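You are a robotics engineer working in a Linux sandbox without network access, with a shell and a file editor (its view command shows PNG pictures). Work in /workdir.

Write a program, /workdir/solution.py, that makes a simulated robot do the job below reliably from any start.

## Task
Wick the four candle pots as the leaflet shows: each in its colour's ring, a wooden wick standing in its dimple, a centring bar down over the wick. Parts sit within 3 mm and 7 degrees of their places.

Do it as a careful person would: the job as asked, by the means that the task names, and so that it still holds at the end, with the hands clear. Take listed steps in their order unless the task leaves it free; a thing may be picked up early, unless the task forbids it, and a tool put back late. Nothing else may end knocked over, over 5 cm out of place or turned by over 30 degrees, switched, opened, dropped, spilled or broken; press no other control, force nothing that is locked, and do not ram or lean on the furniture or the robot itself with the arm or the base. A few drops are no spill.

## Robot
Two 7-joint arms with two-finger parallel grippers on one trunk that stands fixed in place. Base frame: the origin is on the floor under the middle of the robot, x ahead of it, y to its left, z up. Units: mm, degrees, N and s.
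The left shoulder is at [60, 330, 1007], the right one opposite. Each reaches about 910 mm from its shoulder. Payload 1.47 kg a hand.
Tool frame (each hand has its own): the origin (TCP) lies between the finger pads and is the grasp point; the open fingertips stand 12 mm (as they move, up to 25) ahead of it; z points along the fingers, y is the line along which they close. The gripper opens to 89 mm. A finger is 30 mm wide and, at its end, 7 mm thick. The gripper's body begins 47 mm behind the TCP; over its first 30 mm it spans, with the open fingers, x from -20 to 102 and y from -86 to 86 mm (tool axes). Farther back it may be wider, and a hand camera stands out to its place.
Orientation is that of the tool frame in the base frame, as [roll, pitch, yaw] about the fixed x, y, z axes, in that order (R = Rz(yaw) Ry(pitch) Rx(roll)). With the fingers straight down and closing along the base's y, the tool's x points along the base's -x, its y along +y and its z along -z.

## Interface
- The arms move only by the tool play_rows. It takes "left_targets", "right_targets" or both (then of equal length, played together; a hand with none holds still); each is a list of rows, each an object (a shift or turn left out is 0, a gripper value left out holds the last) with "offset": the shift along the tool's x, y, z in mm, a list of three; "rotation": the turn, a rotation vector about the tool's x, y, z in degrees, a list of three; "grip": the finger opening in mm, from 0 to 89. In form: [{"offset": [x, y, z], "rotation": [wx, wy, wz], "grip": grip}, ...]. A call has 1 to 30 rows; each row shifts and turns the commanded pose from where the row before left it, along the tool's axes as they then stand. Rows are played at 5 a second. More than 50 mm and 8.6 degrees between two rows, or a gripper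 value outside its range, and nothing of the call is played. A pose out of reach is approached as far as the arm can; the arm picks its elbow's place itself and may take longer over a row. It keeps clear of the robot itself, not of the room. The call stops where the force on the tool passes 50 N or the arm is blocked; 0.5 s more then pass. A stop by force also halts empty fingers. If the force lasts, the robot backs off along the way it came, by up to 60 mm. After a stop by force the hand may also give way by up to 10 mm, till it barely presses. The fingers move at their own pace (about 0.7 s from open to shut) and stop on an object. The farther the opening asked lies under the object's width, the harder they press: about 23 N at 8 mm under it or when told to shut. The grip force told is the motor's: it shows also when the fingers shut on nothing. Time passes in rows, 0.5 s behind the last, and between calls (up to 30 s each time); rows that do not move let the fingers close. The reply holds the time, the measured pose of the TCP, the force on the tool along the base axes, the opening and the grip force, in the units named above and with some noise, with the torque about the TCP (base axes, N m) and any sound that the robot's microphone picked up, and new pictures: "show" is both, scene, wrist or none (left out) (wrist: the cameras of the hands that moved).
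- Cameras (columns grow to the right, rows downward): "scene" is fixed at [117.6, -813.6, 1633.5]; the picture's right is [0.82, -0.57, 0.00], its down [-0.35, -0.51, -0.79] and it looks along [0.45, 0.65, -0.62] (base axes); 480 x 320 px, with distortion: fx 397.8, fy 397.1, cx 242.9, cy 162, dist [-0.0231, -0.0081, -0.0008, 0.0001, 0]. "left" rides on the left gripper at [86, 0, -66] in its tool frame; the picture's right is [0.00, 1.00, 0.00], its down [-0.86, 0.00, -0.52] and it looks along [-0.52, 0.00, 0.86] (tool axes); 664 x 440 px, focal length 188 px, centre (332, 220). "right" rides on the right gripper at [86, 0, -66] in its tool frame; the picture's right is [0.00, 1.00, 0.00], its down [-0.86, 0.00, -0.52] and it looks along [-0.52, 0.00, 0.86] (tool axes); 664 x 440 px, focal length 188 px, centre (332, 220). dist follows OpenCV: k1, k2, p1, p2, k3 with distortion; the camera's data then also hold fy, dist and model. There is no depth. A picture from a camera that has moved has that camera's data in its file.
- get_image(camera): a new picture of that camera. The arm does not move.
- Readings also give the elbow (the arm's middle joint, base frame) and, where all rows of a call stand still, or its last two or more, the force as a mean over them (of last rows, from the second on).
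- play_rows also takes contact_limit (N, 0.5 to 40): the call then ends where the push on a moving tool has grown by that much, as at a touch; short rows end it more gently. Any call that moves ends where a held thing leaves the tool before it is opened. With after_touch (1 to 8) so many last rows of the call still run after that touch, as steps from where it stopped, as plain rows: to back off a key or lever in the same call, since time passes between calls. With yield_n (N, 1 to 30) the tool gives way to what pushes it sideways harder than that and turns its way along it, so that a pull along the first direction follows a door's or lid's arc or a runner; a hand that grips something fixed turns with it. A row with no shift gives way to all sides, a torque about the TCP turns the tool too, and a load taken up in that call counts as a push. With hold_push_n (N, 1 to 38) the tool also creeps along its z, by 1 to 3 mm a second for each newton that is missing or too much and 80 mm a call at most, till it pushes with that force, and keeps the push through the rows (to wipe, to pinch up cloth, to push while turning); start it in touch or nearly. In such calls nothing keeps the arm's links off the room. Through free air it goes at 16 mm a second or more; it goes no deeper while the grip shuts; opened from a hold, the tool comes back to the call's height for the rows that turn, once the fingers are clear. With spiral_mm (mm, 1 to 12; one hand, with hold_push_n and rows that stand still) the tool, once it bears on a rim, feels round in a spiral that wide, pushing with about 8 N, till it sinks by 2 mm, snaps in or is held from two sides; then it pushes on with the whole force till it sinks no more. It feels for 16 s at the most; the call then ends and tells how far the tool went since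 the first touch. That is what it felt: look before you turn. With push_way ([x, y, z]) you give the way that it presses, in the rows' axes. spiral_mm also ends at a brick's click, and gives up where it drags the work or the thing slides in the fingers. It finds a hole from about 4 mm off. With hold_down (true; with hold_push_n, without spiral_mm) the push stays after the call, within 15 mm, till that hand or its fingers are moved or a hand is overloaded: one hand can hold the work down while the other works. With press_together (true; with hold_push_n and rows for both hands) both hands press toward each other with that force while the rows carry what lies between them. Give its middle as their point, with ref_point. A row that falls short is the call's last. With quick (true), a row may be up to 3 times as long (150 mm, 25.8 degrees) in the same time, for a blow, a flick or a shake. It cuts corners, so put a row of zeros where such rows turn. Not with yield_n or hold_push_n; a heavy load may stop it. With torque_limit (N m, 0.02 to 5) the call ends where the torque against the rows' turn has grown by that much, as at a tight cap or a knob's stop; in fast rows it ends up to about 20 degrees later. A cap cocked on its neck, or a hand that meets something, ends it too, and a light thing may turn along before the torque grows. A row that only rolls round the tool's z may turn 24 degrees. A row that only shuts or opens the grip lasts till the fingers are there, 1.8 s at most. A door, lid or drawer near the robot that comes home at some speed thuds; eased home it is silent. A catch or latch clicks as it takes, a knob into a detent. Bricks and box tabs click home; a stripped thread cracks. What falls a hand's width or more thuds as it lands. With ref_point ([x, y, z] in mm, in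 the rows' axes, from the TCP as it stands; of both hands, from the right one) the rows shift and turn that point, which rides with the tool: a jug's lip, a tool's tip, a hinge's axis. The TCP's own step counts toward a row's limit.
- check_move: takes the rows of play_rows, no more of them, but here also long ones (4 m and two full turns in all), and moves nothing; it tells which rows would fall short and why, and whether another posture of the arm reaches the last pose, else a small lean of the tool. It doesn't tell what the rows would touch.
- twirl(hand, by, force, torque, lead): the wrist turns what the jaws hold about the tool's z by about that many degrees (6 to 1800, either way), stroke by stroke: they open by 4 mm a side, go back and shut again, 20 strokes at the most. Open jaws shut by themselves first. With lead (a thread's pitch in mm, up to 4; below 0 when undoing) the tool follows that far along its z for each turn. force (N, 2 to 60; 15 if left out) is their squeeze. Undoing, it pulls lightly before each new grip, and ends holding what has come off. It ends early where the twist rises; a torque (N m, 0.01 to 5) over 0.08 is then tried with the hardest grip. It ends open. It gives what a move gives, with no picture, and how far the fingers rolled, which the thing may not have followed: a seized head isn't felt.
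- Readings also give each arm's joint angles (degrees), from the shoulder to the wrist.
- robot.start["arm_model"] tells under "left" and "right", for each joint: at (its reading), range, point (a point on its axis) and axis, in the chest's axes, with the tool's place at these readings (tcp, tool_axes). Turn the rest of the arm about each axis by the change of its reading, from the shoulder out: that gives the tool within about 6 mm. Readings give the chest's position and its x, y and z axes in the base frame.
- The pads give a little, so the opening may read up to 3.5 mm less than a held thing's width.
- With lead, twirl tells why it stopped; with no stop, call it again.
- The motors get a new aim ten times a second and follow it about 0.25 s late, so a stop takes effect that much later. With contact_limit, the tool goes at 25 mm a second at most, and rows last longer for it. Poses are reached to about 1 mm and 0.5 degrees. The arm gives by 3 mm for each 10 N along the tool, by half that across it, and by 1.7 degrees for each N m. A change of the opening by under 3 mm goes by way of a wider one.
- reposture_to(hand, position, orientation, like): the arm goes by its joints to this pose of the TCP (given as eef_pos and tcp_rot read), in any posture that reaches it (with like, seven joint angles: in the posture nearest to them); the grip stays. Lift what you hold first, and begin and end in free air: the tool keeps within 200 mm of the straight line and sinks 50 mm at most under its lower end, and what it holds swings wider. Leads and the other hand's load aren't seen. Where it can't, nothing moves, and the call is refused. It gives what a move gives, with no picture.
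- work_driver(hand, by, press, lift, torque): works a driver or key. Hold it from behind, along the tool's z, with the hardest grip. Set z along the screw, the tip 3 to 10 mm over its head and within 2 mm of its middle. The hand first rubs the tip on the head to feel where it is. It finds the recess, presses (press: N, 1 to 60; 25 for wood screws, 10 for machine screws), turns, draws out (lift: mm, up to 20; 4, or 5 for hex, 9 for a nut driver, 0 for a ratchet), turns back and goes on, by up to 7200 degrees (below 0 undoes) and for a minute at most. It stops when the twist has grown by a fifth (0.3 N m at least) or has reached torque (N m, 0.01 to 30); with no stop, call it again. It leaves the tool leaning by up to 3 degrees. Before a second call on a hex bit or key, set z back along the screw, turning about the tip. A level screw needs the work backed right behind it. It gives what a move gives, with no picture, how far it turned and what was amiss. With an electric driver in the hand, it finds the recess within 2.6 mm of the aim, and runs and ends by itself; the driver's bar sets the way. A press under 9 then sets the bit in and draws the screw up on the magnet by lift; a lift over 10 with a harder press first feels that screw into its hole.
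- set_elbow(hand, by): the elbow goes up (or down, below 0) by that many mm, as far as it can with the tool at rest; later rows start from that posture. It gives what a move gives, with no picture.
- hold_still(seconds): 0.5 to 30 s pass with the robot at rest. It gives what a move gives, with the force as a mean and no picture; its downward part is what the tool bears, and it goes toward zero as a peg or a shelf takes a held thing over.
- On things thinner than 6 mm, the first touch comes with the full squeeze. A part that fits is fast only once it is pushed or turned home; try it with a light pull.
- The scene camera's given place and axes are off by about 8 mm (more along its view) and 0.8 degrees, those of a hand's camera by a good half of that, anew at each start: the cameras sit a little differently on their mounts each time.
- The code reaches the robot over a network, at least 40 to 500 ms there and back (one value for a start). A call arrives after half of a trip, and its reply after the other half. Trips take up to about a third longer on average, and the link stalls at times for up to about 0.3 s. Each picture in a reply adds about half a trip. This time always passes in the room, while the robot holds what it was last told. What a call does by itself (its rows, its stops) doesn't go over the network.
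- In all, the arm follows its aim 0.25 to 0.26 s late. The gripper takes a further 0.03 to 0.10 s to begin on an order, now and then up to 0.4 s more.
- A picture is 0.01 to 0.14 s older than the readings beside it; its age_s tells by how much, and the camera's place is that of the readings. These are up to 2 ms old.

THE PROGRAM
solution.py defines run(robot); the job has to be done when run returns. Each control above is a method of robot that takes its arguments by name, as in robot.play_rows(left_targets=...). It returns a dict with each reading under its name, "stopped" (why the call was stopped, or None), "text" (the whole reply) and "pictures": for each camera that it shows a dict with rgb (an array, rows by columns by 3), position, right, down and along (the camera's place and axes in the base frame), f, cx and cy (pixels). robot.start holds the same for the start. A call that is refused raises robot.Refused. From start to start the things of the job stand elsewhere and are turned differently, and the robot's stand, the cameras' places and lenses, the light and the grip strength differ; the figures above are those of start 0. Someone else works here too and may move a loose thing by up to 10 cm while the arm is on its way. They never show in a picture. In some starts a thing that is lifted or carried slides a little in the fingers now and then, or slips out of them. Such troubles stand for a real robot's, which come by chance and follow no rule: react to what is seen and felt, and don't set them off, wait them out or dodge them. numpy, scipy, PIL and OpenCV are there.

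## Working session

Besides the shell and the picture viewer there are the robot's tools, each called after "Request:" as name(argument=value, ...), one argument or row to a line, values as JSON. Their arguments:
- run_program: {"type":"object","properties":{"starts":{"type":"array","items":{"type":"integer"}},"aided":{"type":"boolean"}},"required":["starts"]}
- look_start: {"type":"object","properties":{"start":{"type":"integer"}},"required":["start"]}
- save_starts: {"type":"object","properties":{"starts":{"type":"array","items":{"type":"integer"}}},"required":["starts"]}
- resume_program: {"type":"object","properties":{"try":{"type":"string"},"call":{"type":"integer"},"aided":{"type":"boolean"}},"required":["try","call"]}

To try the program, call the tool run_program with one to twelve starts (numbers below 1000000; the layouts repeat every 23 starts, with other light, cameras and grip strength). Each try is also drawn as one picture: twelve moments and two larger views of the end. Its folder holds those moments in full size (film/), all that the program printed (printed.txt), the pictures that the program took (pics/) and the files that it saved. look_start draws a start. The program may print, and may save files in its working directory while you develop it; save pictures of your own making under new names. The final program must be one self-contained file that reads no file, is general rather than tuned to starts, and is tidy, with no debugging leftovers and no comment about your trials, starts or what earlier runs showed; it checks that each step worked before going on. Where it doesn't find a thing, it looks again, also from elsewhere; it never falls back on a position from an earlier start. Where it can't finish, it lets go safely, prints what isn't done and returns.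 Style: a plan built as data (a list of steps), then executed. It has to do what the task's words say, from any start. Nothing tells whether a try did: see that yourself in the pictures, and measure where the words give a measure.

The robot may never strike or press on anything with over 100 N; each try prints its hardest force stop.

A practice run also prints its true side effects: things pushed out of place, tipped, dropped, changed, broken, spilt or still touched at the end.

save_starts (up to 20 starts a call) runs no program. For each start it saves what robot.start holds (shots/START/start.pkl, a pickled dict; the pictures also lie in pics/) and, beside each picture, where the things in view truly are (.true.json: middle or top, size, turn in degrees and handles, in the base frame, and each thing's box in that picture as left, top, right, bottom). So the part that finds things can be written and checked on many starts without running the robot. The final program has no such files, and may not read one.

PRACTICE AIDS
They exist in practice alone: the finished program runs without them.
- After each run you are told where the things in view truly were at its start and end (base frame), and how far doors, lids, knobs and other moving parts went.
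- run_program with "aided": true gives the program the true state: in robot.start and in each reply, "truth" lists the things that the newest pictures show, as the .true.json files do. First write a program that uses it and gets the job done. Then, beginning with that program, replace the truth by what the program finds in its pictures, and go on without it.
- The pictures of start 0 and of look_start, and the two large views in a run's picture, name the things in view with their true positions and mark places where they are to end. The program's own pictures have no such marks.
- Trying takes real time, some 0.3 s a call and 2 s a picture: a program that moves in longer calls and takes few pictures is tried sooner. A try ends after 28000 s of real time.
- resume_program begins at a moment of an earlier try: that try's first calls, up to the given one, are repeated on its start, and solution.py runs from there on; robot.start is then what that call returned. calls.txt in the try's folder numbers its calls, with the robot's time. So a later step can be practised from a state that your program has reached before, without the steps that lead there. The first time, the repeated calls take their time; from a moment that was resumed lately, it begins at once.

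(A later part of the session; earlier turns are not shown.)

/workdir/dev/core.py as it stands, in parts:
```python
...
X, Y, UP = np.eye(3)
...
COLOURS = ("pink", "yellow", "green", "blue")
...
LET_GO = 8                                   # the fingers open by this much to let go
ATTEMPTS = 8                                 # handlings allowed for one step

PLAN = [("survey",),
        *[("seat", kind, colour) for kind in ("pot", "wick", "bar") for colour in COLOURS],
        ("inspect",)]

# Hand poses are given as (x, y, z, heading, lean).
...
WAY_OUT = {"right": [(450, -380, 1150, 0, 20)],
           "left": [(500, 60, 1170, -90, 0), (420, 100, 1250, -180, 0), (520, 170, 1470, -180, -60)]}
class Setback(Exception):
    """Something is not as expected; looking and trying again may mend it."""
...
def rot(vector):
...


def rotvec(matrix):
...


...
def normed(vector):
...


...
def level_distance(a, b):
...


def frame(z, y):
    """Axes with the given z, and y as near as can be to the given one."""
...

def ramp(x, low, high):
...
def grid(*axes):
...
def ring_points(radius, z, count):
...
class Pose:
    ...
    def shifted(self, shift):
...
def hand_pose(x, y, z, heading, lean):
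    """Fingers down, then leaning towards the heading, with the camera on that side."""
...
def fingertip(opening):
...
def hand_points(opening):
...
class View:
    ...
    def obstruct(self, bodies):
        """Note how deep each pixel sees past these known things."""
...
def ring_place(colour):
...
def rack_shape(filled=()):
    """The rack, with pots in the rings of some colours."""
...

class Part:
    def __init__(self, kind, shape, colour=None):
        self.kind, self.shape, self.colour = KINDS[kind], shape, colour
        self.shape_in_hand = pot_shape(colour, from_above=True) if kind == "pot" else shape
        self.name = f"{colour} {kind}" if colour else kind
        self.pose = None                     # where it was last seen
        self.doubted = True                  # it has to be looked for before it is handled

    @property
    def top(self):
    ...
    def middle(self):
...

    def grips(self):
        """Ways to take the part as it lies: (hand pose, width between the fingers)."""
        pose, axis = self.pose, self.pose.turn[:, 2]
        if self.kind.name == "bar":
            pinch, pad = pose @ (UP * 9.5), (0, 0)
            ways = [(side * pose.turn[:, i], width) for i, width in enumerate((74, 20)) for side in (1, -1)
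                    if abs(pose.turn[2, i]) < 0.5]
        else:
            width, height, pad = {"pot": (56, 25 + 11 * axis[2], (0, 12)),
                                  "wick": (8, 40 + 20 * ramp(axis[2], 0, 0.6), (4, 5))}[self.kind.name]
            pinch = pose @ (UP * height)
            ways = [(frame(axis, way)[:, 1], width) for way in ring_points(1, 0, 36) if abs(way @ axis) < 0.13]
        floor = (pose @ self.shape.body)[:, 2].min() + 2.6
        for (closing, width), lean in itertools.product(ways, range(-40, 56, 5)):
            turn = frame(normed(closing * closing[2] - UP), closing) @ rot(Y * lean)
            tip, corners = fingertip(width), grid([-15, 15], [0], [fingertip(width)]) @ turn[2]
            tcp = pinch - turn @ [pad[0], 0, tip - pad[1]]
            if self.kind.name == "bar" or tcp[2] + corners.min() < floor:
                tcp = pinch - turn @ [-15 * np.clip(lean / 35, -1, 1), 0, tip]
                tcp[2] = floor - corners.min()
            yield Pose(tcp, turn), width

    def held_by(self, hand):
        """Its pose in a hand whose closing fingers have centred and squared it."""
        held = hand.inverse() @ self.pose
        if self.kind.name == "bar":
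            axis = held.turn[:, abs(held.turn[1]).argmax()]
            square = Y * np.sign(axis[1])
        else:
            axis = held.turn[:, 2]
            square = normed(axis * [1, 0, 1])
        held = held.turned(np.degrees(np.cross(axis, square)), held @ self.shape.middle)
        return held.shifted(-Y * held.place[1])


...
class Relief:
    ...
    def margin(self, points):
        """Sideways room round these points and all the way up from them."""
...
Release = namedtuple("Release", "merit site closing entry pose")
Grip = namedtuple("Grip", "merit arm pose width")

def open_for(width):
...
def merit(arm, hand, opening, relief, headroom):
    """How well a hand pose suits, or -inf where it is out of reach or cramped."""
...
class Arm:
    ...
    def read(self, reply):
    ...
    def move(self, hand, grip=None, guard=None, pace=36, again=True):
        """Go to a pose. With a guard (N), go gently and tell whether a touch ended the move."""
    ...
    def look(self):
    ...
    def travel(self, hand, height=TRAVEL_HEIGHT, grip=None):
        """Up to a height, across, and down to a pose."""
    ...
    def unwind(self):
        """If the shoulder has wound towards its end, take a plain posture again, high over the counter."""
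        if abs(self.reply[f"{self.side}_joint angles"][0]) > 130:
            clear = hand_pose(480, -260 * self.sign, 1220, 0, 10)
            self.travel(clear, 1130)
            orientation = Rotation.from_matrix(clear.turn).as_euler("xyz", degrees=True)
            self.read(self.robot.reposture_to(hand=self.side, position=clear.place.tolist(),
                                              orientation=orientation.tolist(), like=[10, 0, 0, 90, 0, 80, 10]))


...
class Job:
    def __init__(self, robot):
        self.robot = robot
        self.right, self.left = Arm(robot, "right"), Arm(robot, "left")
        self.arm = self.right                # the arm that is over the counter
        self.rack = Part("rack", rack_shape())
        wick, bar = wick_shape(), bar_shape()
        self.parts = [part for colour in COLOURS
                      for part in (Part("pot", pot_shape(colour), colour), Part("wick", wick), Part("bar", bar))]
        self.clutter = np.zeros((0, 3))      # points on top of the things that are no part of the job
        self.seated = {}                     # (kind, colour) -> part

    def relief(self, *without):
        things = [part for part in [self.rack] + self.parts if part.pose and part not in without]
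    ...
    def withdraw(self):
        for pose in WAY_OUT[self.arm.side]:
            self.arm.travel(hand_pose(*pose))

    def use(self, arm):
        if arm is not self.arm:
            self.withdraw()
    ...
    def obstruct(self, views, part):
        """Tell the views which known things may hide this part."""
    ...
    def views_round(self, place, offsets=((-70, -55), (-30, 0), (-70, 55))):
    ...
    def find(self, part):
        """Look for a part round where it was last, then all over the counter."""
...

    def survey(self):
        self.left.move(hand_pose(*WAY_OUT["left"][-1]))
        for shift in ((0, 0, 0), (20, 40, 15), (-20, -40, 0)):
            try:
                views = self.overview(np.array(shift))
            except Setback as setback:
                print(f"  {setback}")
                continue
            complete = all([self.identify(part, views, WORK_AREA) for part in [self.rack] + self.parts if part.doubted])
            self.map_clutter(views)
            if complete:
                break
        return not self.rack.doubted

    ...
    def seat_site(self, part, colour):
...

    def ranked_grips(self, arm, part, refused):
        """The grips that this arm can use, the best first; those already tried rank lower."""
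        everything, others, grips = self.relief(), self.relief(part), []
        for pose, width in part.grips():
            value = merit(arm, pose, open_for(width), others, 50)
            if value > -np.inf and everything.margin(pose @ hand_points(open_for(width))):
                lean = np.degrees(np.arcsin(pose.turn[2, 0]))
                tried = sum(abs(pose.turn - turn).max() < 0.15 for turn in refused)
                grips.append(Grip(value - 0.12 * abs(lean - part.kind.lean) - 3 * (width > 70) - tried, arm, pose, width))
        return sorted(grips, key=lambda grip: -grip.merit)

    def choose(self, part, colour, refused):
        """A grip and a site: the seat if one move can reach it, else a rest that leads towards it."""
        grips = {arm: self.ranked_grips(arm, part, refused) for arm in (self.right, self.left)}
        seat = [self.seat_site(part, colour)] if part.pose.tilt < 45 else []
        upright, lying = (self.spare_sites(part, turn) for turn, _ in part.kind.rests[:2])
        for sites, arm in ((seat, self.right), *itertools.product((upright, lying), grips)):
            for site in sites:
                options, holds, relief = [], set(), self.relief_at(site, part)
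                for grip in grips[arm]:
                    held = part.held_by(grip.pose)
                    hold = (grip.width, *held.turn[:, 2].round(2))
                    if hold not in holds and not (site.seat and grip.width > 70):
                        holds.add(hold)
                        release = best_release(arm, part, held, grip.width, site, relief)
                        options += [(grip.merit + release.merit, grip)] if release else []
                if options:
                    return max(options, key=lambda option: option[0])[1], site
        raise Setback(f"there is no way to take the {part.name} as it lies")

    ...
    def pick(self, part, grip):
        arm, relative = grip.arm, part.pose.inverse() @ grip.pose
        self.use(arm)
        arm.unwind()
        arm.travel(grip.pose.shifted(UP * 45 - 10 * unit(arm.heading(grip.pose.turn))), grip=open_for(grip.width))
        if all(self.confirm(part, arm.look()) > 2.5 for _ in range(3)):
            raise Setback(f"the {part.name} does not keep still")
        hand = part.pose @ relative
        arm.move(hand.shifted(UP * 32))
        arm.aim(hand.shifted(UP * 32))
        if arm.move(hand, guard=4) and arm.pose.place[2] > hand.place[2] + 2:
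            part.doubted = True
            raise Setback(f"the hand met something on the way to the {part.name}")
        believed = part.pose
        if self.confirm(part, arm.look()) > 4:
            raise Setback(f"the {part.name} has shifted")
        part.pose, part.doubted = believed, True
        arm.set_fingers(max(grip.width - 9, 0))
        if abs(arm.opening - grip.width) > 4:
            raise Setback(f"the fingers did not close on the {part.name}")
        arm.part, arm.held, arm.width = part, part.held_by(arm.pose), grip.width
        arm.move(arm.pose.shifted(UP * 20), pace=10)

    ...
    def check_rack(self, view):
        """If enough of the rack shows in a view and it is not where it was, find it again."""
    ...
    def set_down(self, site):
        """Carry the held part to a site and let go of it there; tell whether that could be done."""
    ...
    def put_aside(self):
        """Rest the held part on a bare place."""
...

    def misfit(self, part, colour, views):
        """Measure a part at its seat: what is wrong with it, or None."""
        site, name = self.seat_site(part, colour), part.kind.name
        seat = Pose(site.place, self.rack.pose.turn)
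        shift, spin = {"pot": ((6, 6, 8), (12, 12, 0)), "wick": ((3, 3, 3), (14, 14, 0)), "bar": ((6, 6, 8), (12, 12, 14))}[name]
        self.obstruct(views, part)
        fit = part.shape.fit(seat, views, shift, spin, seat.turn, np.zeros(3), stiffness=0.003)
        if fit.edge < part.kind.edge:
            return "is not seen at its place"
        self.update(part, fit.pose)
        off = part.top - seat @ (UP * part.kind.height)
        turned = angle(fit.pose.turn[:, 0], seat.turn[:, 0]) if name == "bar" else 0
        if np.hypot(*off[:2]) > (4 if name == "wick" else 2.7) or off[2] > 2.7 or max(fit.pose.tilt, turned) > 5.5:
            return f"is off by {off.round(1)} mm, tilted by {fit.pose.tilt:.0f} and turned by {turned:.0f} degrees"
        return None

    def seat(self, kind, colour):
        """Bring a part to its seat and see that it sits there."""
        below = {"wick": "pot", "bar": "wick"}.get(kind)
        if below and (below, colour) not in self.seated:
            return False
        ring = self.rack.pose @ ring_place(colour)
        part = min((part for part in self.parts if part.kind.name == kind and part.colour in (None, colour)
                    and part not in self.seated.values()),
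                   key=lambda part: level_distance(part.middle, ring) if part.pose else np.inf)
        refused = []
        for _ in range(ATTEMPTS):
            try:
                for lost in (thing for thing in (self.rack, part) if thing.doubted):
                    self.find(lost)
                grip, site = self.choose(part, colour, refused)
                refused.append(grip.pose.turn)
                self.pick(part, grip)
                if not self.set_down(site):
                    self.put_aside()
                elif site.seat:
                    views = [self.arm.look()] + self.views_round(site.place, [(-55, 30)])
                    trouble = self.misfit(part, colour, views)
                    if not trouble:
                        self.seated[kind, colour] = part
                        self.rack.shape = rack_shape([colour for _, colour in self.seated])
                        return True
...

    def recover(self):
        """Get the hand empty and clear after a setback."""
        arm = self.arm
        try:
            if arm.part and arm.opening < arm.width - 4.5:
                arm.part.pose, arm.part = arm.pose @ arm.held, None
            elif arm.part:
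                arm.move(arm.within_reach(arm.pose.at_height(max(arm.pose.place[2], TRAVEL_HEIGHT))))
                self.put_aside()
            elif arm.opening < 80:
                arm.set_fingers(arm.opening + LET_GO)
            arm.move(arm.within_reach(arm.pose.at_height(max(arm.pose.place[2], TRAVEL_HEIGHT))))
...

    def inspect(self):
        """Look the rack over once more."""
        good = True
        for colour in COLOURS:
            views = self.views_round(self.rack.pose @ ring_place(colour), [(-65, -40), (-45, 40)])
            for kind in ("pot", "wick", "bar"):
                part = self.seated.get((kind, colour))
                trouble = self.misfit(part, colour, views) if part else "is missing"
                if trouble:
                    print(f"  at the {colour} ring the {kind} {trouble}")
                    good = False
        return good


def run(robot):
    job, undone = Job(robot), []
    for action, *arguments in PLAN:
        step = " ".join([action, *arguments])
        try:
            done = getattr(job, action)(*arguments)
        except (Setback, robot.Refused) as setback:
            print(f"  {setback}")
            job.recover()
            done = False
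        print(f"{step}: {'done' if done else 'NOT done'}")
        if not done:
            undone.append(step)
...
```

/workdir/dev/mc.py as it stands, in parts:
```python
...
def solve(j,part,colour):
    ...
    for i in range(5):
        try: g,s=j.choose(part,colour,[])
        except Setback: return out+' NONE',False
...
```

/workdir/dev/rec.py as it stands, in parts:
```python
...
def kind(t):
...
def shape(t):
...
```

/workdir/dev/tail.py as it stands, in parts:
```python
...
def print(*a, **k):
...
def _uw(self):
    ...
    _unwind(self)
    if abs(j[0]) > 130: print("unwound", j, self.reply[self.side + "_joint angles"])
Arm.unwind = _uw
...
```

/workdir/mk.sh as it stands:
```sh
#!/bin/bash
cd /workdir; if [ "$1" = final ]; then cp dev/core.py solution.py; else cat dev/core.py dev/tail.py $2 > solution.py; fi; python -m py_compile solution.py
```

```bash
cd /workdir && python - <<'E'
p='dev/core.py'; s=open(p).read()
def sub(a,b):
    global s
    assert s.count(a)==1,(a,s.count(a))
    s=s.replace(a,b)
def between(a,b,new):
    global s
    i=s.index(a); j=s.index(b,i); s=s[:i]+new+s[j:]
between('    def grips(self):','    def held_by(','''    def grips(self):
        """Ways to take the part as it lies: (hand pose, width between the fingers, whether it can be seated so)."""
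        pose, axis = self.pose, self.pose.turn[:, 2]
        if self.kind.name == "bar":
            pad, holds = (0, 0), ((1, 20, 0, True), (1, 20, -16, False), (1, 20, 16, False), (0, 74, 0, False))
            ways = [(side * pose.turn[:, i], width, pose @ np.array([along, 0, 9.5]), final)
                    for i, width, along, final in holds for side in (1, -1) if abs(pose.turn[2, i]) < 0.5]
        else:
            width, height, pad = {"pot": (56, 25 + 11 * axis[2], (0, 12)),
                                  "wick": (8, 40 + 20 * ramp(axis[2], 0, 0.6), (4, 5))}[self.kind.name]
            ways = [(frame(axis, way)[:, 1], width, pose @ (UP * height), True)
                    for way in ring_points(1, 0, 36) if abs(way @ axis) < 0.13]
        floor = (pose @ self.shape.body)[:, 2].min() + 2.6
        for (closing, width, pinch, final), lean in itertools.product(ways, range(-40, 56, 5)):
            turn = frame(normed(closing * closing[2] - UP), closing) @ rot(Y * lean)
            tip, corners = fingertip(width), grid([-15, 15], [0], [fingertip(width)]) @ turn[2]
            tcp = pinch - turn @ [pad[0], 0, tip - pad[1]]
            if self.kind.name == "bar" or tcp[2] + corners.min() < floor:
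                tcp = pinch - turn @ [-15 * np.clip(lean / 35, -1, 1), 0, tip]
                tcp[2] = floor - corners.min()
            yield Pose(tcp, turn), width, final

''')
sub('''Grip = namedtuple("Grip", "merit arm pose width")''','''Grip = namedtuple("Grip", "merit arm pose width final")''')
between('    def ranked_grips(','    def choose(','''    def ranked_grips(self, arm, part):
        """The grips that this arm can use, the best first."""
        everything, others, grips = self.relief(), self.relief(part), []
        for pose, width, final in part.grips():
            if any(abs(pose.turn - other.turn).max() < 0.15 and level_distance(pose.place, other.place) < 8
                   for other in self.blocked):
                continue
            value = merit(arm, pose, open_for(width), others, 50)
            if value > -np.inf and everything.margin(pose @ hand_points(open_for(width))):
                lean = np.degrees(np.arcsin(pose.turn[2, 0]))
                grips.append(Grip(value - 0.12 * abs(lean - part.kind.lean) - 2 * (not final), arm, pose, width, final))
        return sorted(grips, key=lambda grip: -grip.merit)

''')
sub('''    def choose(self, part, colour, refused):''','''    def choose(self, part, colour):''')
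sub('''self.ranked_grips(arm, part, refused)''','''self.ranked_grips(arm, part)''')
sub('''                    hold = (grip.width, *held.turn[:, 2].round(2))
                    if hold not in holds and not (site.seat and grip.width > 70):
''','''                    hold = (grip.width, *held.turn[:, 2].round(2), *held.place.round())
                    if hold not in holds and (grip.final or not site.seat):
''')
sub('''        refused = []
''','')
sub('''                grip, site = self.choose(part, colour, refused)
                refused.append(grip.pose.turn)
                self.pick(part, grip)
''','''                grip, site = self.choose(part, colour)
                self.pick(part, grip)
''')
sub('''        self.seated = {}                     # (kind, colour) -> part
''','''        self.seated = {}                     # (kind, colour) -> part
        self.blocked = []                    # hand poses that could not be reached
''')
sub('''        arm.unwind()
        arm.travel(grip.pose.shifted(''','''        arm.unwind()
        self.blocked.append(grip.pose)
        arm.travel(grip.pose.shifted(''')
sub('''        arm.part, arm.held, arm.width = part, part.held_by(arm.pose), grip.width
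''','''        self.blocked.pop()
        arm.part, arm.held, arm.width = part, part.held_by(arm.pose), grip.width
''')
sub('''        self.blocked = []                    # hand poses that could not be reached''','''        self.blocked = []                    # hand poses of the grips that failed''')
open(p,'w').write(s)
p='dev/tail.py'; s=open(p).read()
s=s.replace("colour, refused)","colour)"); open(p,'w').write(s)
for p in ('dev/mc.py','dev/plan0.py'):
    s=open(p).read().replace("colour,[])","colour)"); open(p,'w').write(s)
E
export OMP_NUM_THREADS=1; python dev/mc.py plain 23; python dev/mc.py move 250 8,12
```

```text
pot 0 failed 0 relay 0 left 0
wick 0 failed 0 relay 0 left 0
bar 92 failed 0 relay 4 left 0
4 bar [769.  62.] tilt0 yaw-32  RELAY74(58/40 m3>15/40 t0)
9 bar [708.  41.] tilt0 yaw1  (1/25 m3>94/25 t0)
10 bar [607. 195.] tilt0 yaw-21  (-21/50 m3>74/50 t0)
12 bar [654. 197.] tilt0 yaw-19  RELAY74(71/55 m1>15/55 t0)
16 bar [762.  89.] tilt0 yaw-5  RELAY20(-5/55 m-1>15/55 t0)
17 bar [738.  73.] tilt0 yaw-29  RELAY74(61/35 m4>15/35 t0)
pot 0 failed 0 relay 0 left 0
wick 0 failed 0 relay 0 left 0
bar 250 failed 4 relay 16 left 0
14 bar [752.  74.] tilt0 yaw-23  NONE
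3 bar [815.  86.] tilt0 yaw0  NONE
10 bar [769.  94.] tilt0 yaw-10  NONE
19 bar [794.  80.] tilt0 yaw-10  NONE
```

```bash
cd /workdir && export OMP_NUM_THREADS=1; timeout 560 python dev/mc.py fall 150 0,12 v | grep -v "tilt0.*RELAY" | cut -c1-170 | sort -k2,2 -s | head -110
```

```text
pot 43 failed 6 relay 23 left 1
bar 53 failed 40 relay 15 left 7
wick 54 failed 4 relay 18 left 1
0 bar [564.  36.] tilt180 yaw122  RELAY20(-58/55 m1>0/-35 t90) NONE
4 bar [714.  40.] tilt180 yaw136  NONE
5 bar [659.  48.] tilt180 yaw-125  NONE
7 bar [676. 178.] tilt90 yaw-161  NONE
8 bar [689.  73.] tilt180 yaw87  NONE
10 bar [568.  36.] tilt180 yaw49  RELAY20(49/55 m1>0/-35 t90) NONE
13 bar [586.  93.] tilt180 yaw-174  NONE
17 bar [676. 118.] tilt90 yaw-66  NONE
18 bar [675. 149.] tilt180 yaw-162  NONE
20 bar [549.  28.] tilt90 yaw-40  RELAY74(-130/10 m2>0/10 t90) RELAY74(0/25 m5>0/25 t90) RELAY74(0/25 m5>0/25 t90) RELAY74(0/25 m5>0/25 t90) RELAY74(0/25 m5>0/25 t90) LOO
22 bar [571. -28.] tilt90 yaw86  RELAY74(-4/25 m5>0/25 t90) RELAY74(0/25 m5>0/25 t90) RELAY74(0/25 m5>0/25 t90) RELAY74(0/25 m5>0/25 t90) RELAY74(0/25 m5>0/25 t90) LOOP
3 bar [657. 104.] tilt90 yaw-73  NONE
6 bar [634.  67.] tilt90 yaw-6  RELAY74(-96/-10 m-4>0/-10 t90) RELAY74(0/25 m5>0/25 t90) RELAY74(0/25 m5>0/25 t90) RELAY74(0/25 m5>0/25 t90) RELAY74(0/25 m5>0/25 t90) LOO
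9 bar [563.  -4.] tilt180 yaw-34  RELAY20(-34/55 m1>0/-35 t90) NONE
16 bar [725. 101.] tilt90 yaw5  NONE
22 bar [634. -50.] tilt90 yaw11  NONE
4 bar [786.  58.] tilt90 yaw85  NONE
6 bar [556. 159.] tilt90 yaw-94  NONE
9 bar [561. 148.] tilt90 yaw-58  LRELAY74(-148/25 m3>-0/25 t90) RELAY74(0/25 m5>0/25 t90) RELAY74(0/25 m5>0/25 t90) RELAY74(0/25 m5>0/25 t90) RELAY74(0/25 m5>0/25 t90) LO
13 bar [573.  13.] tilt180 yaw88  RELAY20(88/55 m1>0/-35 t90) NONE
20 bar [644.  32.] tilt180 yaw-158  NONE
21 bar [580.  47.] tilt90 yaw-115  NONE
3 bar [653. 142.] tilt180 yaw112  NONE
4 bar [805.  39.] tilt90 yaw64  NONE
9 bar [721.  24.] tilt0 yaw-27  (-27/35 m3>94/35 t0)
11 bar [530.  89.] tilt180 yaw81  NONE
13 bar [759. -11.] tilt180 yaw-173  NONE
14 bar [621.  31.] tilt90 yaw8  NONE
16 bar [815.  65.] tilt90 yaw-159  NONE
17 bar [589.  72.] tilt90 yaw16  RELAY74(-74/0 m1>0/0 t90) RELAY74(0/25 m5>0/25 t90) RELAY74(0/25 m5>0/25 t90) RELAY74(0/25 m5>0/25 t90) RELAY74(0/25 m5>0/25 t90) LOOP
20 bar [607.  10.] tilt90 yaw-152  RELAY74(118/25 m4>0/25 t90) RELAY74(0/25 m5>0/25 t90) RELAY74(0/25 m5>0/25 t90) RELAY74(0/25 m5>0/25 t90) RELAY74(0/25 m5>0/25 t90) LOO
22 bar [691.  24.] tilt90 yaw159  NONE
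1 bar [593.  83.] tilt180 yaw85  RELAY20(85/55 m1>0/-35 t90) NONE
4 bar [790.  30.] tilt90 yaw23  NONE
8 bar [565.  -1.] tilt90 yaw-73  NONE
12 bar [779.  51.] tilt90 yaw-174  NONE
7 bar [608.  94.] tilt180 yaw-178  NONE
15 bar [657.  79.] tilt90 yaw-106  NONE
19 bar [566.  40.] tilt90 yaw-171  RELAY74(99/25 m4>0/25 t90) RELAY74(0/25 m5>0/25 t90) RELAY74(0/25 m5>0/25 t90) RELAY74(0/25 m5>0/25 t90) RELAY74(0/25 m5>0/25 t90) LOOP
5 bar [574. -54.] tilt180 yaw-127  RELAY20(53/55 m1>0/-35 t90) NONE
8 bar [532.  97.] tilt180 yaw-22  RELAY20(-22/55 m1>0/-35 t90) NONE
14 pot [ 553. -453.] tilt180 yaw-163  RELAY56(10/55 m4>0/-35 t90) RELAY56(0/50 m4>15/-40 t0)
21 pot [ 576. -343.] tilt180 yaw71  RELAY56(10/55 m4>0/-35 t90) RELAY56(0/50 m4>0/-40 t0)
0 pot [ 779. -391.] tilt90 yaw15  NONE
4 pot [ 768. -317.] tilt180 yaw-76  RELAY56(10/55 m4>0/-35 t90) RELAY56(0/55 m4>0/-35 t0)
12 pot [ 648. -363.] tilt180 yaw-151  RELAY56(-70/55 m3>0/-35 t90) RELAY56(0/55 m4>15/-35 t0)
14 pot [ 585. -454.] tilt180 yaw102  RELAY56(10/55 m4>0/-35 t90) RELAY56(0/50 m4>15/-40 t0)
15 pot [ 741. -418.] tilt90 yaw-166  RELAY56(14/50 m4>90/-40 t0)
2 pot [ 672. -420.] tilt180 yaw167  RELAY56(10/55 m4>0/-35 t90) RELAY56(0/50 m4>-30/-40 t0)
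3 pot [ 713. -394.] tilt180 yaw153  RELAY56(10/55 m4>0/-35 t90) RELAY56(0/50 m4>15/-40 t0)
8 pot [ 654. -392.] tilt180 yaw-64  RELAY56(10/55 m4>0/-35 t90) RELAY56(0/50 m4>15/-40 t0)
11 pot [ 776. -185.] tilt180 yaw56  RELAY56(10/55 m4>0/-35 t90) RELAY56(0/50 m4>60/-40 t0)
5 pot [ 739. -491.] tilt90 yaw42  NONE
8 pot [ 779. -193.] tilt180 yaw140  RELAY56(10/55 m4>0/-35 t90) RELAY56(0/50 m4>0/-40 t0)
10 pot [ 635. -474.] tilt180 yaw45  NONE
12 pot [ 635. -240.] tilt180 yaw-85  NONE
2 pot [ 741. -392.] tilt180 yaw-110  RELAY56(30/55 m4>0/-35 t90) RELAY56(0/50 m4>-30/-40 t0)
5 pot [ 648. -348.] tilt180 yaw-91  RELAY56(0/55 m4>0/-35 t90) RELAY56(0/50 m4>15/-40 t0)
9 pot [ 627. -376.] tilt180 yaw141  RELAY56(10/55 m4>0/-35 t90) RELAY56(0/50 m4>-30/-40 t0)
13 pot [ 568. -402.] tilt180 yaw164  RELAY56(10/55 m4>0/-35 t90) RELAY56(0/50 m4>15/-40 t0)
15 pot [ 702. -362.] tilt90 yaw-97  RELAY56(83/25 m6>0/25 t90) RELAY56(0/50 m4>90/-40 t0)
16 pot [ 787. -205.] tilt180 yaw27  NONE
22 pot [ 604. -437.] tilt180 yaw-128  RELAY56(10/55 m4>0/-35 t90) RELAY56(0/50 m4>15/-40 t0)
1 pot [ 695. -456.] tilt90 yaw-66  RELAY56(114/5 m3>0/5 t90) RELAY56(0/25 m7>0/25 t90) RELAY56(0/25 m7>0/25 t90) RELAY56(0/25 m7>0/25 t90) RELAY56(0/25 m7>0/25 t90) LOOP
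5 pot [ 551. -422.] tilt180 yaw-157  RELAY56(10/55 m4>0/-35 t90) RELAY56(0/50 m4>15/-40 t0)
6 pot [ 618. -394.] tilt90 yaw106  RELAY56(-74/50 m3>75/-40 t0)
8 pot [ 788. -285.] tilt180 yaw-68  RELAY56(10/55 m4>0/-35 t90) RELAY56(0/50 m4>0/-40 t0)
6 pot [ 563. -373.] tilt180 yaw26  RELAY56(10/55 m4>0/-35 t90) RELAY56(0/50 m4>15/-40 t0)
10 pot [ 647. -485.] tilt90 yaw-154  RELAY56(26/50 m4>60/-40 t0)
6 wick [ 506. -120.] tilt96 yaw-61  RELAY8(119/45 m2>-60/-51 t0)
16 wick [ 529. -175.] tilt96 yaw59  RELAY8(-121/45 m2>75/-51 t0)
8 wick [ 550. -120.] tilt96 yaw33  NONE
20 wick [ 507. -138.] tilt96 yaw-99  RELAY8(81/45 m3>-60/-51 t0)
0 wick [ 548. -148.] tilt96 yaw-149  RELAY8(31/45 m1>90/-51 t0)
10 wick [625. -22.] tilt96 yaw-95  RELAY8(85/45 m3>-105/-51 t0)
15 wick [506. -65.] tilt96 yaw-92  RELAY8(88/-5 m4>0/-5 t96) RELAY8(0/45 m-2>-75/-51 t0)
18 wick [ 560. -142.] tilt96 yaw-150  RELAY8(30/45 m4>90/-51 t0)
15 wick [ 641. -218.] tilt96 yaw54  RELAY8(-126/15 m5>0/15 t96) RELAY8(0/45 m4>75/-51 t0)
21 wick [ 532. -266.] tilt96 yaw-48  RELAY8(132/45 m2>60/-51 t0)
0 wick [ 502. -131.] tilt96 yaw129  RELAY8(-51/50 m2>90/-46 t0)
14 wick [ 592. -240.] tilt96 yaw-111  RELAY8(69/45 m3>75/-51 t0)
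17 wick [ 574. -271.] tilt96 yaw60  RELAY8(-120/45 m-1>60/-51 t0)
18 wick [ 590. -215.] tilt96 yaw9  NONE
3 wick [584. -64.] tilt96 yaw62  LRELAY8(62/-40 m-3>-15/56 t0)
4 wick [ 572. -185.] tilt96 yaw-134  RELAY8(46/15 m7>0/15 t96) RELAY8(0/55 m3>-75/-41 t0)
10 wick [ 625. -133.] tilt96 yaw101  RELAY8(-79/45 m3>105/-51 t0)
18 wick [ 569. -197.] tilt96 yaw-94  RELAY8(86/45 m3>75/-51 t0)
20 wick [ 611. -185.] tilt96 yaw-114  RELAY8(66/45 m3>-75/-51 t0)
22 wick [ 608. -145.] tilt96 yaw-9  NONE
2 wick [ 583. -158.] tilt96 yaw21  NONE
7 wick [ 533. -259.] tilt96 yaw65  RELAY8(-115/10 m5>0/10 t96) RELAY8(0/45 m4>-45/-51 t0)
```

```bash
cd /workdir && for r in 010_start10 010_start4; do grep " r t" runs/$r/log.txt | sed 's/F \[.*J/J/' | awk '{s=$0; sub(/.*J \[ */,"",s); split(s,a," "); if(a[1]-p>25||p-a[1]>25) print; p=a[1]}' | cut -c1-110 | tail -n 14; echo; done; grep -h "fit misfit" runs/010*/log.txt | sed 's/\[/ /g; s/\]/ /g' | awk '{k=($3=="wick"||$3=="bar")?$3:"pot"; n[k]++; for(i=9;i<=14;i++){v=$i<0?-$i:$i; if(v>m[k,i])m[k,i]=v; q[k,i]+=v*v}; e=substr($15,2); if(!(k in me)||e<me[k])me[k]=e} END{for(k in n){printf "%s n=%d mine=%s ",k,n[k],me[k]; for(i=9;i<=14;i++)printf " %.1f/%.1f",sqrt(q[k,i]/n[k]),m[k,i]; print ""}}'
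```

```text
   #81 r t154.1 [ 688.7 -208.   998. ] h10 l25 w56.1 J [ 24  16 -14 102   5  38  -2] 
   #220 r t332.1 [ 703.1   82.9 1043.3] h-10 l35 w38.0 J [ 39  47   1  47 -29  65  57] 
   #230 r t346.1 [ 735.2  -55.1 1042.6] h74 l35 w20.1 J [ -8  45  41  59   0  62 -56] 
   #256 r t381.8 [ 713.3 -132.2 1040.5] h74 l25 w20.1 J [ -8  36  29  65   5  69 -61] 
   #272 r t402.6 [ 596.2  123.1 1044.3] h-15 l25 w38.3 J [ 40  41  15  53 -33  78  70] 
   #281 r t418.1 [ 690.6 -208.8 1043.2] h73 l25 w20.0 J [-23  30  37  76   5  69 -66] 
   #299 r t440.9 [ 583.3  193.7 1047.2] h-21 l50 w38.1 J [ 50  55  28  38 -73  88  89] 
   #311 r t457.6 [ 664.7 -294.1 1036.7] h74 l50 w20.0 J [-70  67  94  94 -26  60 -59] 
   #335 r t483.5 [ 607.3 -270.3 1045.6] h15 l30 w88.8 J [-98  21 109 121 -26  37   9] 
   #337 r t486.7 [ 681.2 -108.6 1044.8] h15 l30 w88.8 J [-29  25  58  96 -36  44  26] 
   #341 r t494.1 [ 660.3 -187.1 1043.7] h15 l30 w88.8 J [-51  16  69 108 -24  38  14] 
   #345 r t501.5 [ 638.  -261.9 1045.7] h15 l30 w88.8 J [-84  11  93 116 -11  35  -2] 
   #349 r t507.8 [ 615.2 -337.5 1044.3] h15 l30 w88.8 J [-101   22  105  120  -21   38   -3] 
   #353 r t514.7 [ 449.6 -380.8 1149.8] h0 l20 w88.8 J [-130   44  144  121  -31   77   19] 

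   #29 r t80.1 [654.  -39.  983.2] h10 l25 w54.8 J [ 28  20   0  96 -12  40  25] 
   #44 r t99.3 [ 599.7 -518.7 1044.1] h10 l25 w70.4 J [  4   3 -28 109  20  49 -44] 
   #70 r t132.9 [ 687.6 -493.8 1044.1] h10 l25 w70.7 J [  8  20 -31  90  27  54 -42] 
   #226 r t329.3 [ 658.2  -38.7 1040.9] h95 l30 w20.0 J [  6  34  16  65  21  75 -80] 
   #278 r t410.6 [ 664.5 -118.8 1039.7] h95 l24 w20.2 J [-10  35  34  66   5  78 -78] 
   #307 r t446.0 [ 670.6 -197.7 1040.3] h95 l25 w19.9 J [-25  37  45  68   0  80 -82] 
   #321 r t465.7 [ 587.6  193.6 1045.4] h-7 l35 w37.9 J [ 38  50  36  45 -60  80  74] 
   #333 r t482.6 [ 677.9 -280.  1040.8] h95 l35 w19.8 J [-45  61  85  62 -28  90 -75] 
   #348 r t499.4 [ 616.9 -263.3 1044.6] h15 l30 w88.9 J [-91  22 103 119 -29  38  11] 
   #350 r t502.2 [ 606.2  -92.9 1045.6] h15 l30 w88.9 J [-48  10  76 112 -24  38  26] 
   #354 r t508.3 [ 611.4 -173.1 1044.2] h15 l30 w88.9 J [-81  12 100 117 -22  36  16] 
   #356 r t511.4 [ 610.1  -90.4 1045.9] h15 l30 w88.9 J [-44  11  73 111 -25  39  26] 
   #358 r t514.8 [ 618.6 -252.9 1045.4] h15 l30 w88.9 J [-91  19 103 119 -25  37  10] 
   #366 r t526.2 [ 449.3 -380.  1149.3] h-0 l20 w88.9 J [-127   46  142  120  -33   79   22] 

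wick n=64 mine=0.31  0.5/1.5 0.4/0.9 1.2/2.3 0.3/1.8 0.4/1.6 0.0/0.0
pot n=64 mine=0.44  0.5/1.1 0.5/1.0 1.1/3.3 0.4/1.5 0.5/1.6 0.0/0.0
bar n=64 mine=0.54  0.5/1.3 0.4/1.0 0.7/1.7 0.6/2.6 0.7/2.7 0.3/0.7
```

```bash
cd /workdir && python - <<'E'
p='dev/core.py'; s=open(p).read()
def sub(a,b):
    global s
    assert s.count(a)==1,(a,s.count(a))
    s=s.replace(a,b)
def between(a,b,new):
    global s
    i=s.index(a); j=s.index(b,i) if b else len(s); s=s[:i]+new+s[j:]
sub('''[0]) > 130:''','''[0]) > 100:''')
sub('''ATTEMPTS = 8                                 # handlings allowed for one step

PLAN = [("survey",),
        *[("seat", kind, colour) for kind in ("pot", "wick", "bar") for colour in COLOURS],''','''ATTEMPTS = 8                                 # handlings allowed for one step
ROUNDS = 3                                   # passes through the plan; later ones do only what is left
STACK = ("pot", "wick", "bar")

PLAN = [("survey",),
        *[("seat", kind, colour) for kind in STACK for colour in COLOURS],''')
sub('''    def survey(self):
        self.left.move(hand_pose(*WAY_OUT["left"][-1]))
''','''    def survey(self):
        if self.rack.pose:
            return True
        self.left.move(hand_pose(*WAY_OUT["left"][-1]))
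''')
sub('''        seat = [self.seat_site(part, colour)] if part.pose.tilt < 45 else []
''','''        seat = [self.seat_site(part, colour)] if colour and part.pose.tilt < 45 else []
''')
sub('''        raise Setback(f"there is no way to take the {part.name} as it lies")''','''        self.blocked, part.doubted = [], True
        raise Setback(f"there is no way to take the {part.name} as it lies")''')
between('    def seat(self','    def recover(','''    def review(self, colour):
        """Look over what is seated at a ring; from the first wrong part up it counts as not seated."""
        views = self.views_round(self.rack.pose @ ring_place(colour), [(-65, -40), (-45, 40)])
        self.check_rack(views[0])
        sound = True
        for kind in STACK:
            part = self.seated.get((kind, colour))
            if part and not (sound := sound and self.sits(part, colour, views)):
                del self.seated[kind, colour]

    def seat(self, kind, colour):
        """Bring a part to its seat and see that it sits there."""
        for attempt in range(ATTEMPTS):
            if (kind, colour) in self.seated or not self.rack.pose:
                break
            if any((below, colour) not in self.seated for below in STACK[:STACK.index(kind)]):
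                return False
            try:
                self.handle(kind, colour)
            except (Setback, self.robot.Refused) as setback:
                print(f"  {setback}")
                self.recover()
        return (kind, colour) in self.seated

    def handle(self, kind, colour):
        """Make one move towards seating a part: clear its ring, bring it within reach, or set it in."""
        ring = self.rack.pose @ ring_place(colour)
        loose = sorted((part for part in self.parts if part not in self.seated.values()),
                       key=lambda part: level_distance(part.middle, ring) if part.pose else np.inf)
        wanted = next(part for part in loose if part.kind.name == kind and part.colour in (None, colour))
        in_the_way = [part for part in loose if part.pose and level_distance(part.middle, ring) < 45]
        part = max(in_the_way, key=lambda part: part.middle[2], default=wanted)
        for lost in (thing for thing in (self.rack, part) if thing.doubted):
            self.find(lost)
        grip, site = self.choose(part, colour if part is wanted else None)
        self.pick(part, grip)
        if not self.set_down(site):
            self.put_aside()
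        elif site.seat and self.sits(part, colour, [self.arm.look()] + self.views_round(site.place, [(-55, 30)])):
            self.seated[kind, colour] = part
            self.rack.shape = rack_shape([filled for _, filled in self.seated])
            return
        if site.seat:
            self.review(colour)

''')
between('    def misfit(','    def review(','''    def sits(self, part, colour, views):
        """Measure a part at its seat, and tell whether it sits well."""
        seat = Pose(self.seat_site(part, colour).place, self.rack.pose.turn)
        shift, spin, side, rise = SEAT_CHECKS[part.kind.name]
        self.obstruct(views, part)
        fit = part.shape.fit(seat, views, shift, spin, seat.turn, np.zeros(3), stiffness=0.003)
        off = fit.pose @ (UP * part.kind.height) - seat @ (UP * part.kind.height)
        askew = np.linalg.norm(rotvec(fit.pose.turn @ seat.turn.T))
        part.pose, part.doubted = fit.pose, True
        if fit.edge < part.kind.edge:
            print(f"  the {part.name} is not seen at the {colour} ring")
        elif np.hypot(*off[:2]) > side or off[2] > rise or askew > 5.5:
            print(f"  at the {colour} ring the {part.name} is {np.linalg.norm(off):.1f} mm and {askew:.0f} degrees off")
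        else:
            part.doubted = False
        return not part.doubted

''')
sub('''class Part:
''','''# How far round its seat a part is looked for (shift, spin), and how far its top may be off (sideways, upward).
SEAT_CHECKS = {"pot": ((6, 6, 8), (12, 12, 0), 2.7, 4.5), "wick": ((3, 3, 3), (14, 14, 0), 4, 3),
               "bar": ((6, 6, 8), (12, 12, 14), 2.7, 2.7)}


class Part:
''')
between('    def inspect(',None,'''    def inspect(self):
        """Look the rack over once more."""
        for colour in COLOURS if self.rack.pose else ():
            self.review(colour)
        return len(self.seated) == len(self.parts)

    def do(self, action, *arguments):
        try:
            done = getattr(self, action)(*arguments)
        except (Setback, self.robot.Refused) as setback:
            print(f"  {setback}")
            self.recover()
            done = False
        print(f"{' '.join([action, *arguments])}: {'done' if done else 'not done'}")
        return done


def run(robot):
    job = Job(robot)
    for _ in range(ROUNDS):
        if all([job.do(*step) for step in PLAN]):
            break
    job.do("withdraw")
    missing = [f"{kind} at the {colour} ring" for kind in STACK for colour in COLOURS if (kind, colour) not in job.seated]
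    print("Not in place: " + ", ".join(missing) if missing else "All four pots are wicked.")
''')
sub('''            self.arm.travel(hand_pose(*pose))

''','''            self.arm.travel(hand_pose(*pose))
        return True

''')
open(p,'w').write(s)
p='dev/tail.py'; s=open(p).read()
s=s.replace("abs(j[0]) > 130","abs(j[0]) > 100").replace('''print("unwound", j, self.reply[self.side + "_joint angles"])''','''print("unwound", j[:3], self.reply[self.side + "_joint angles"][:3])'''); open(p,'w').write(s)
E
./mk.sh; python -m pyflakes dev/core.py 2>/dev/null
```

```text
(no output)
```

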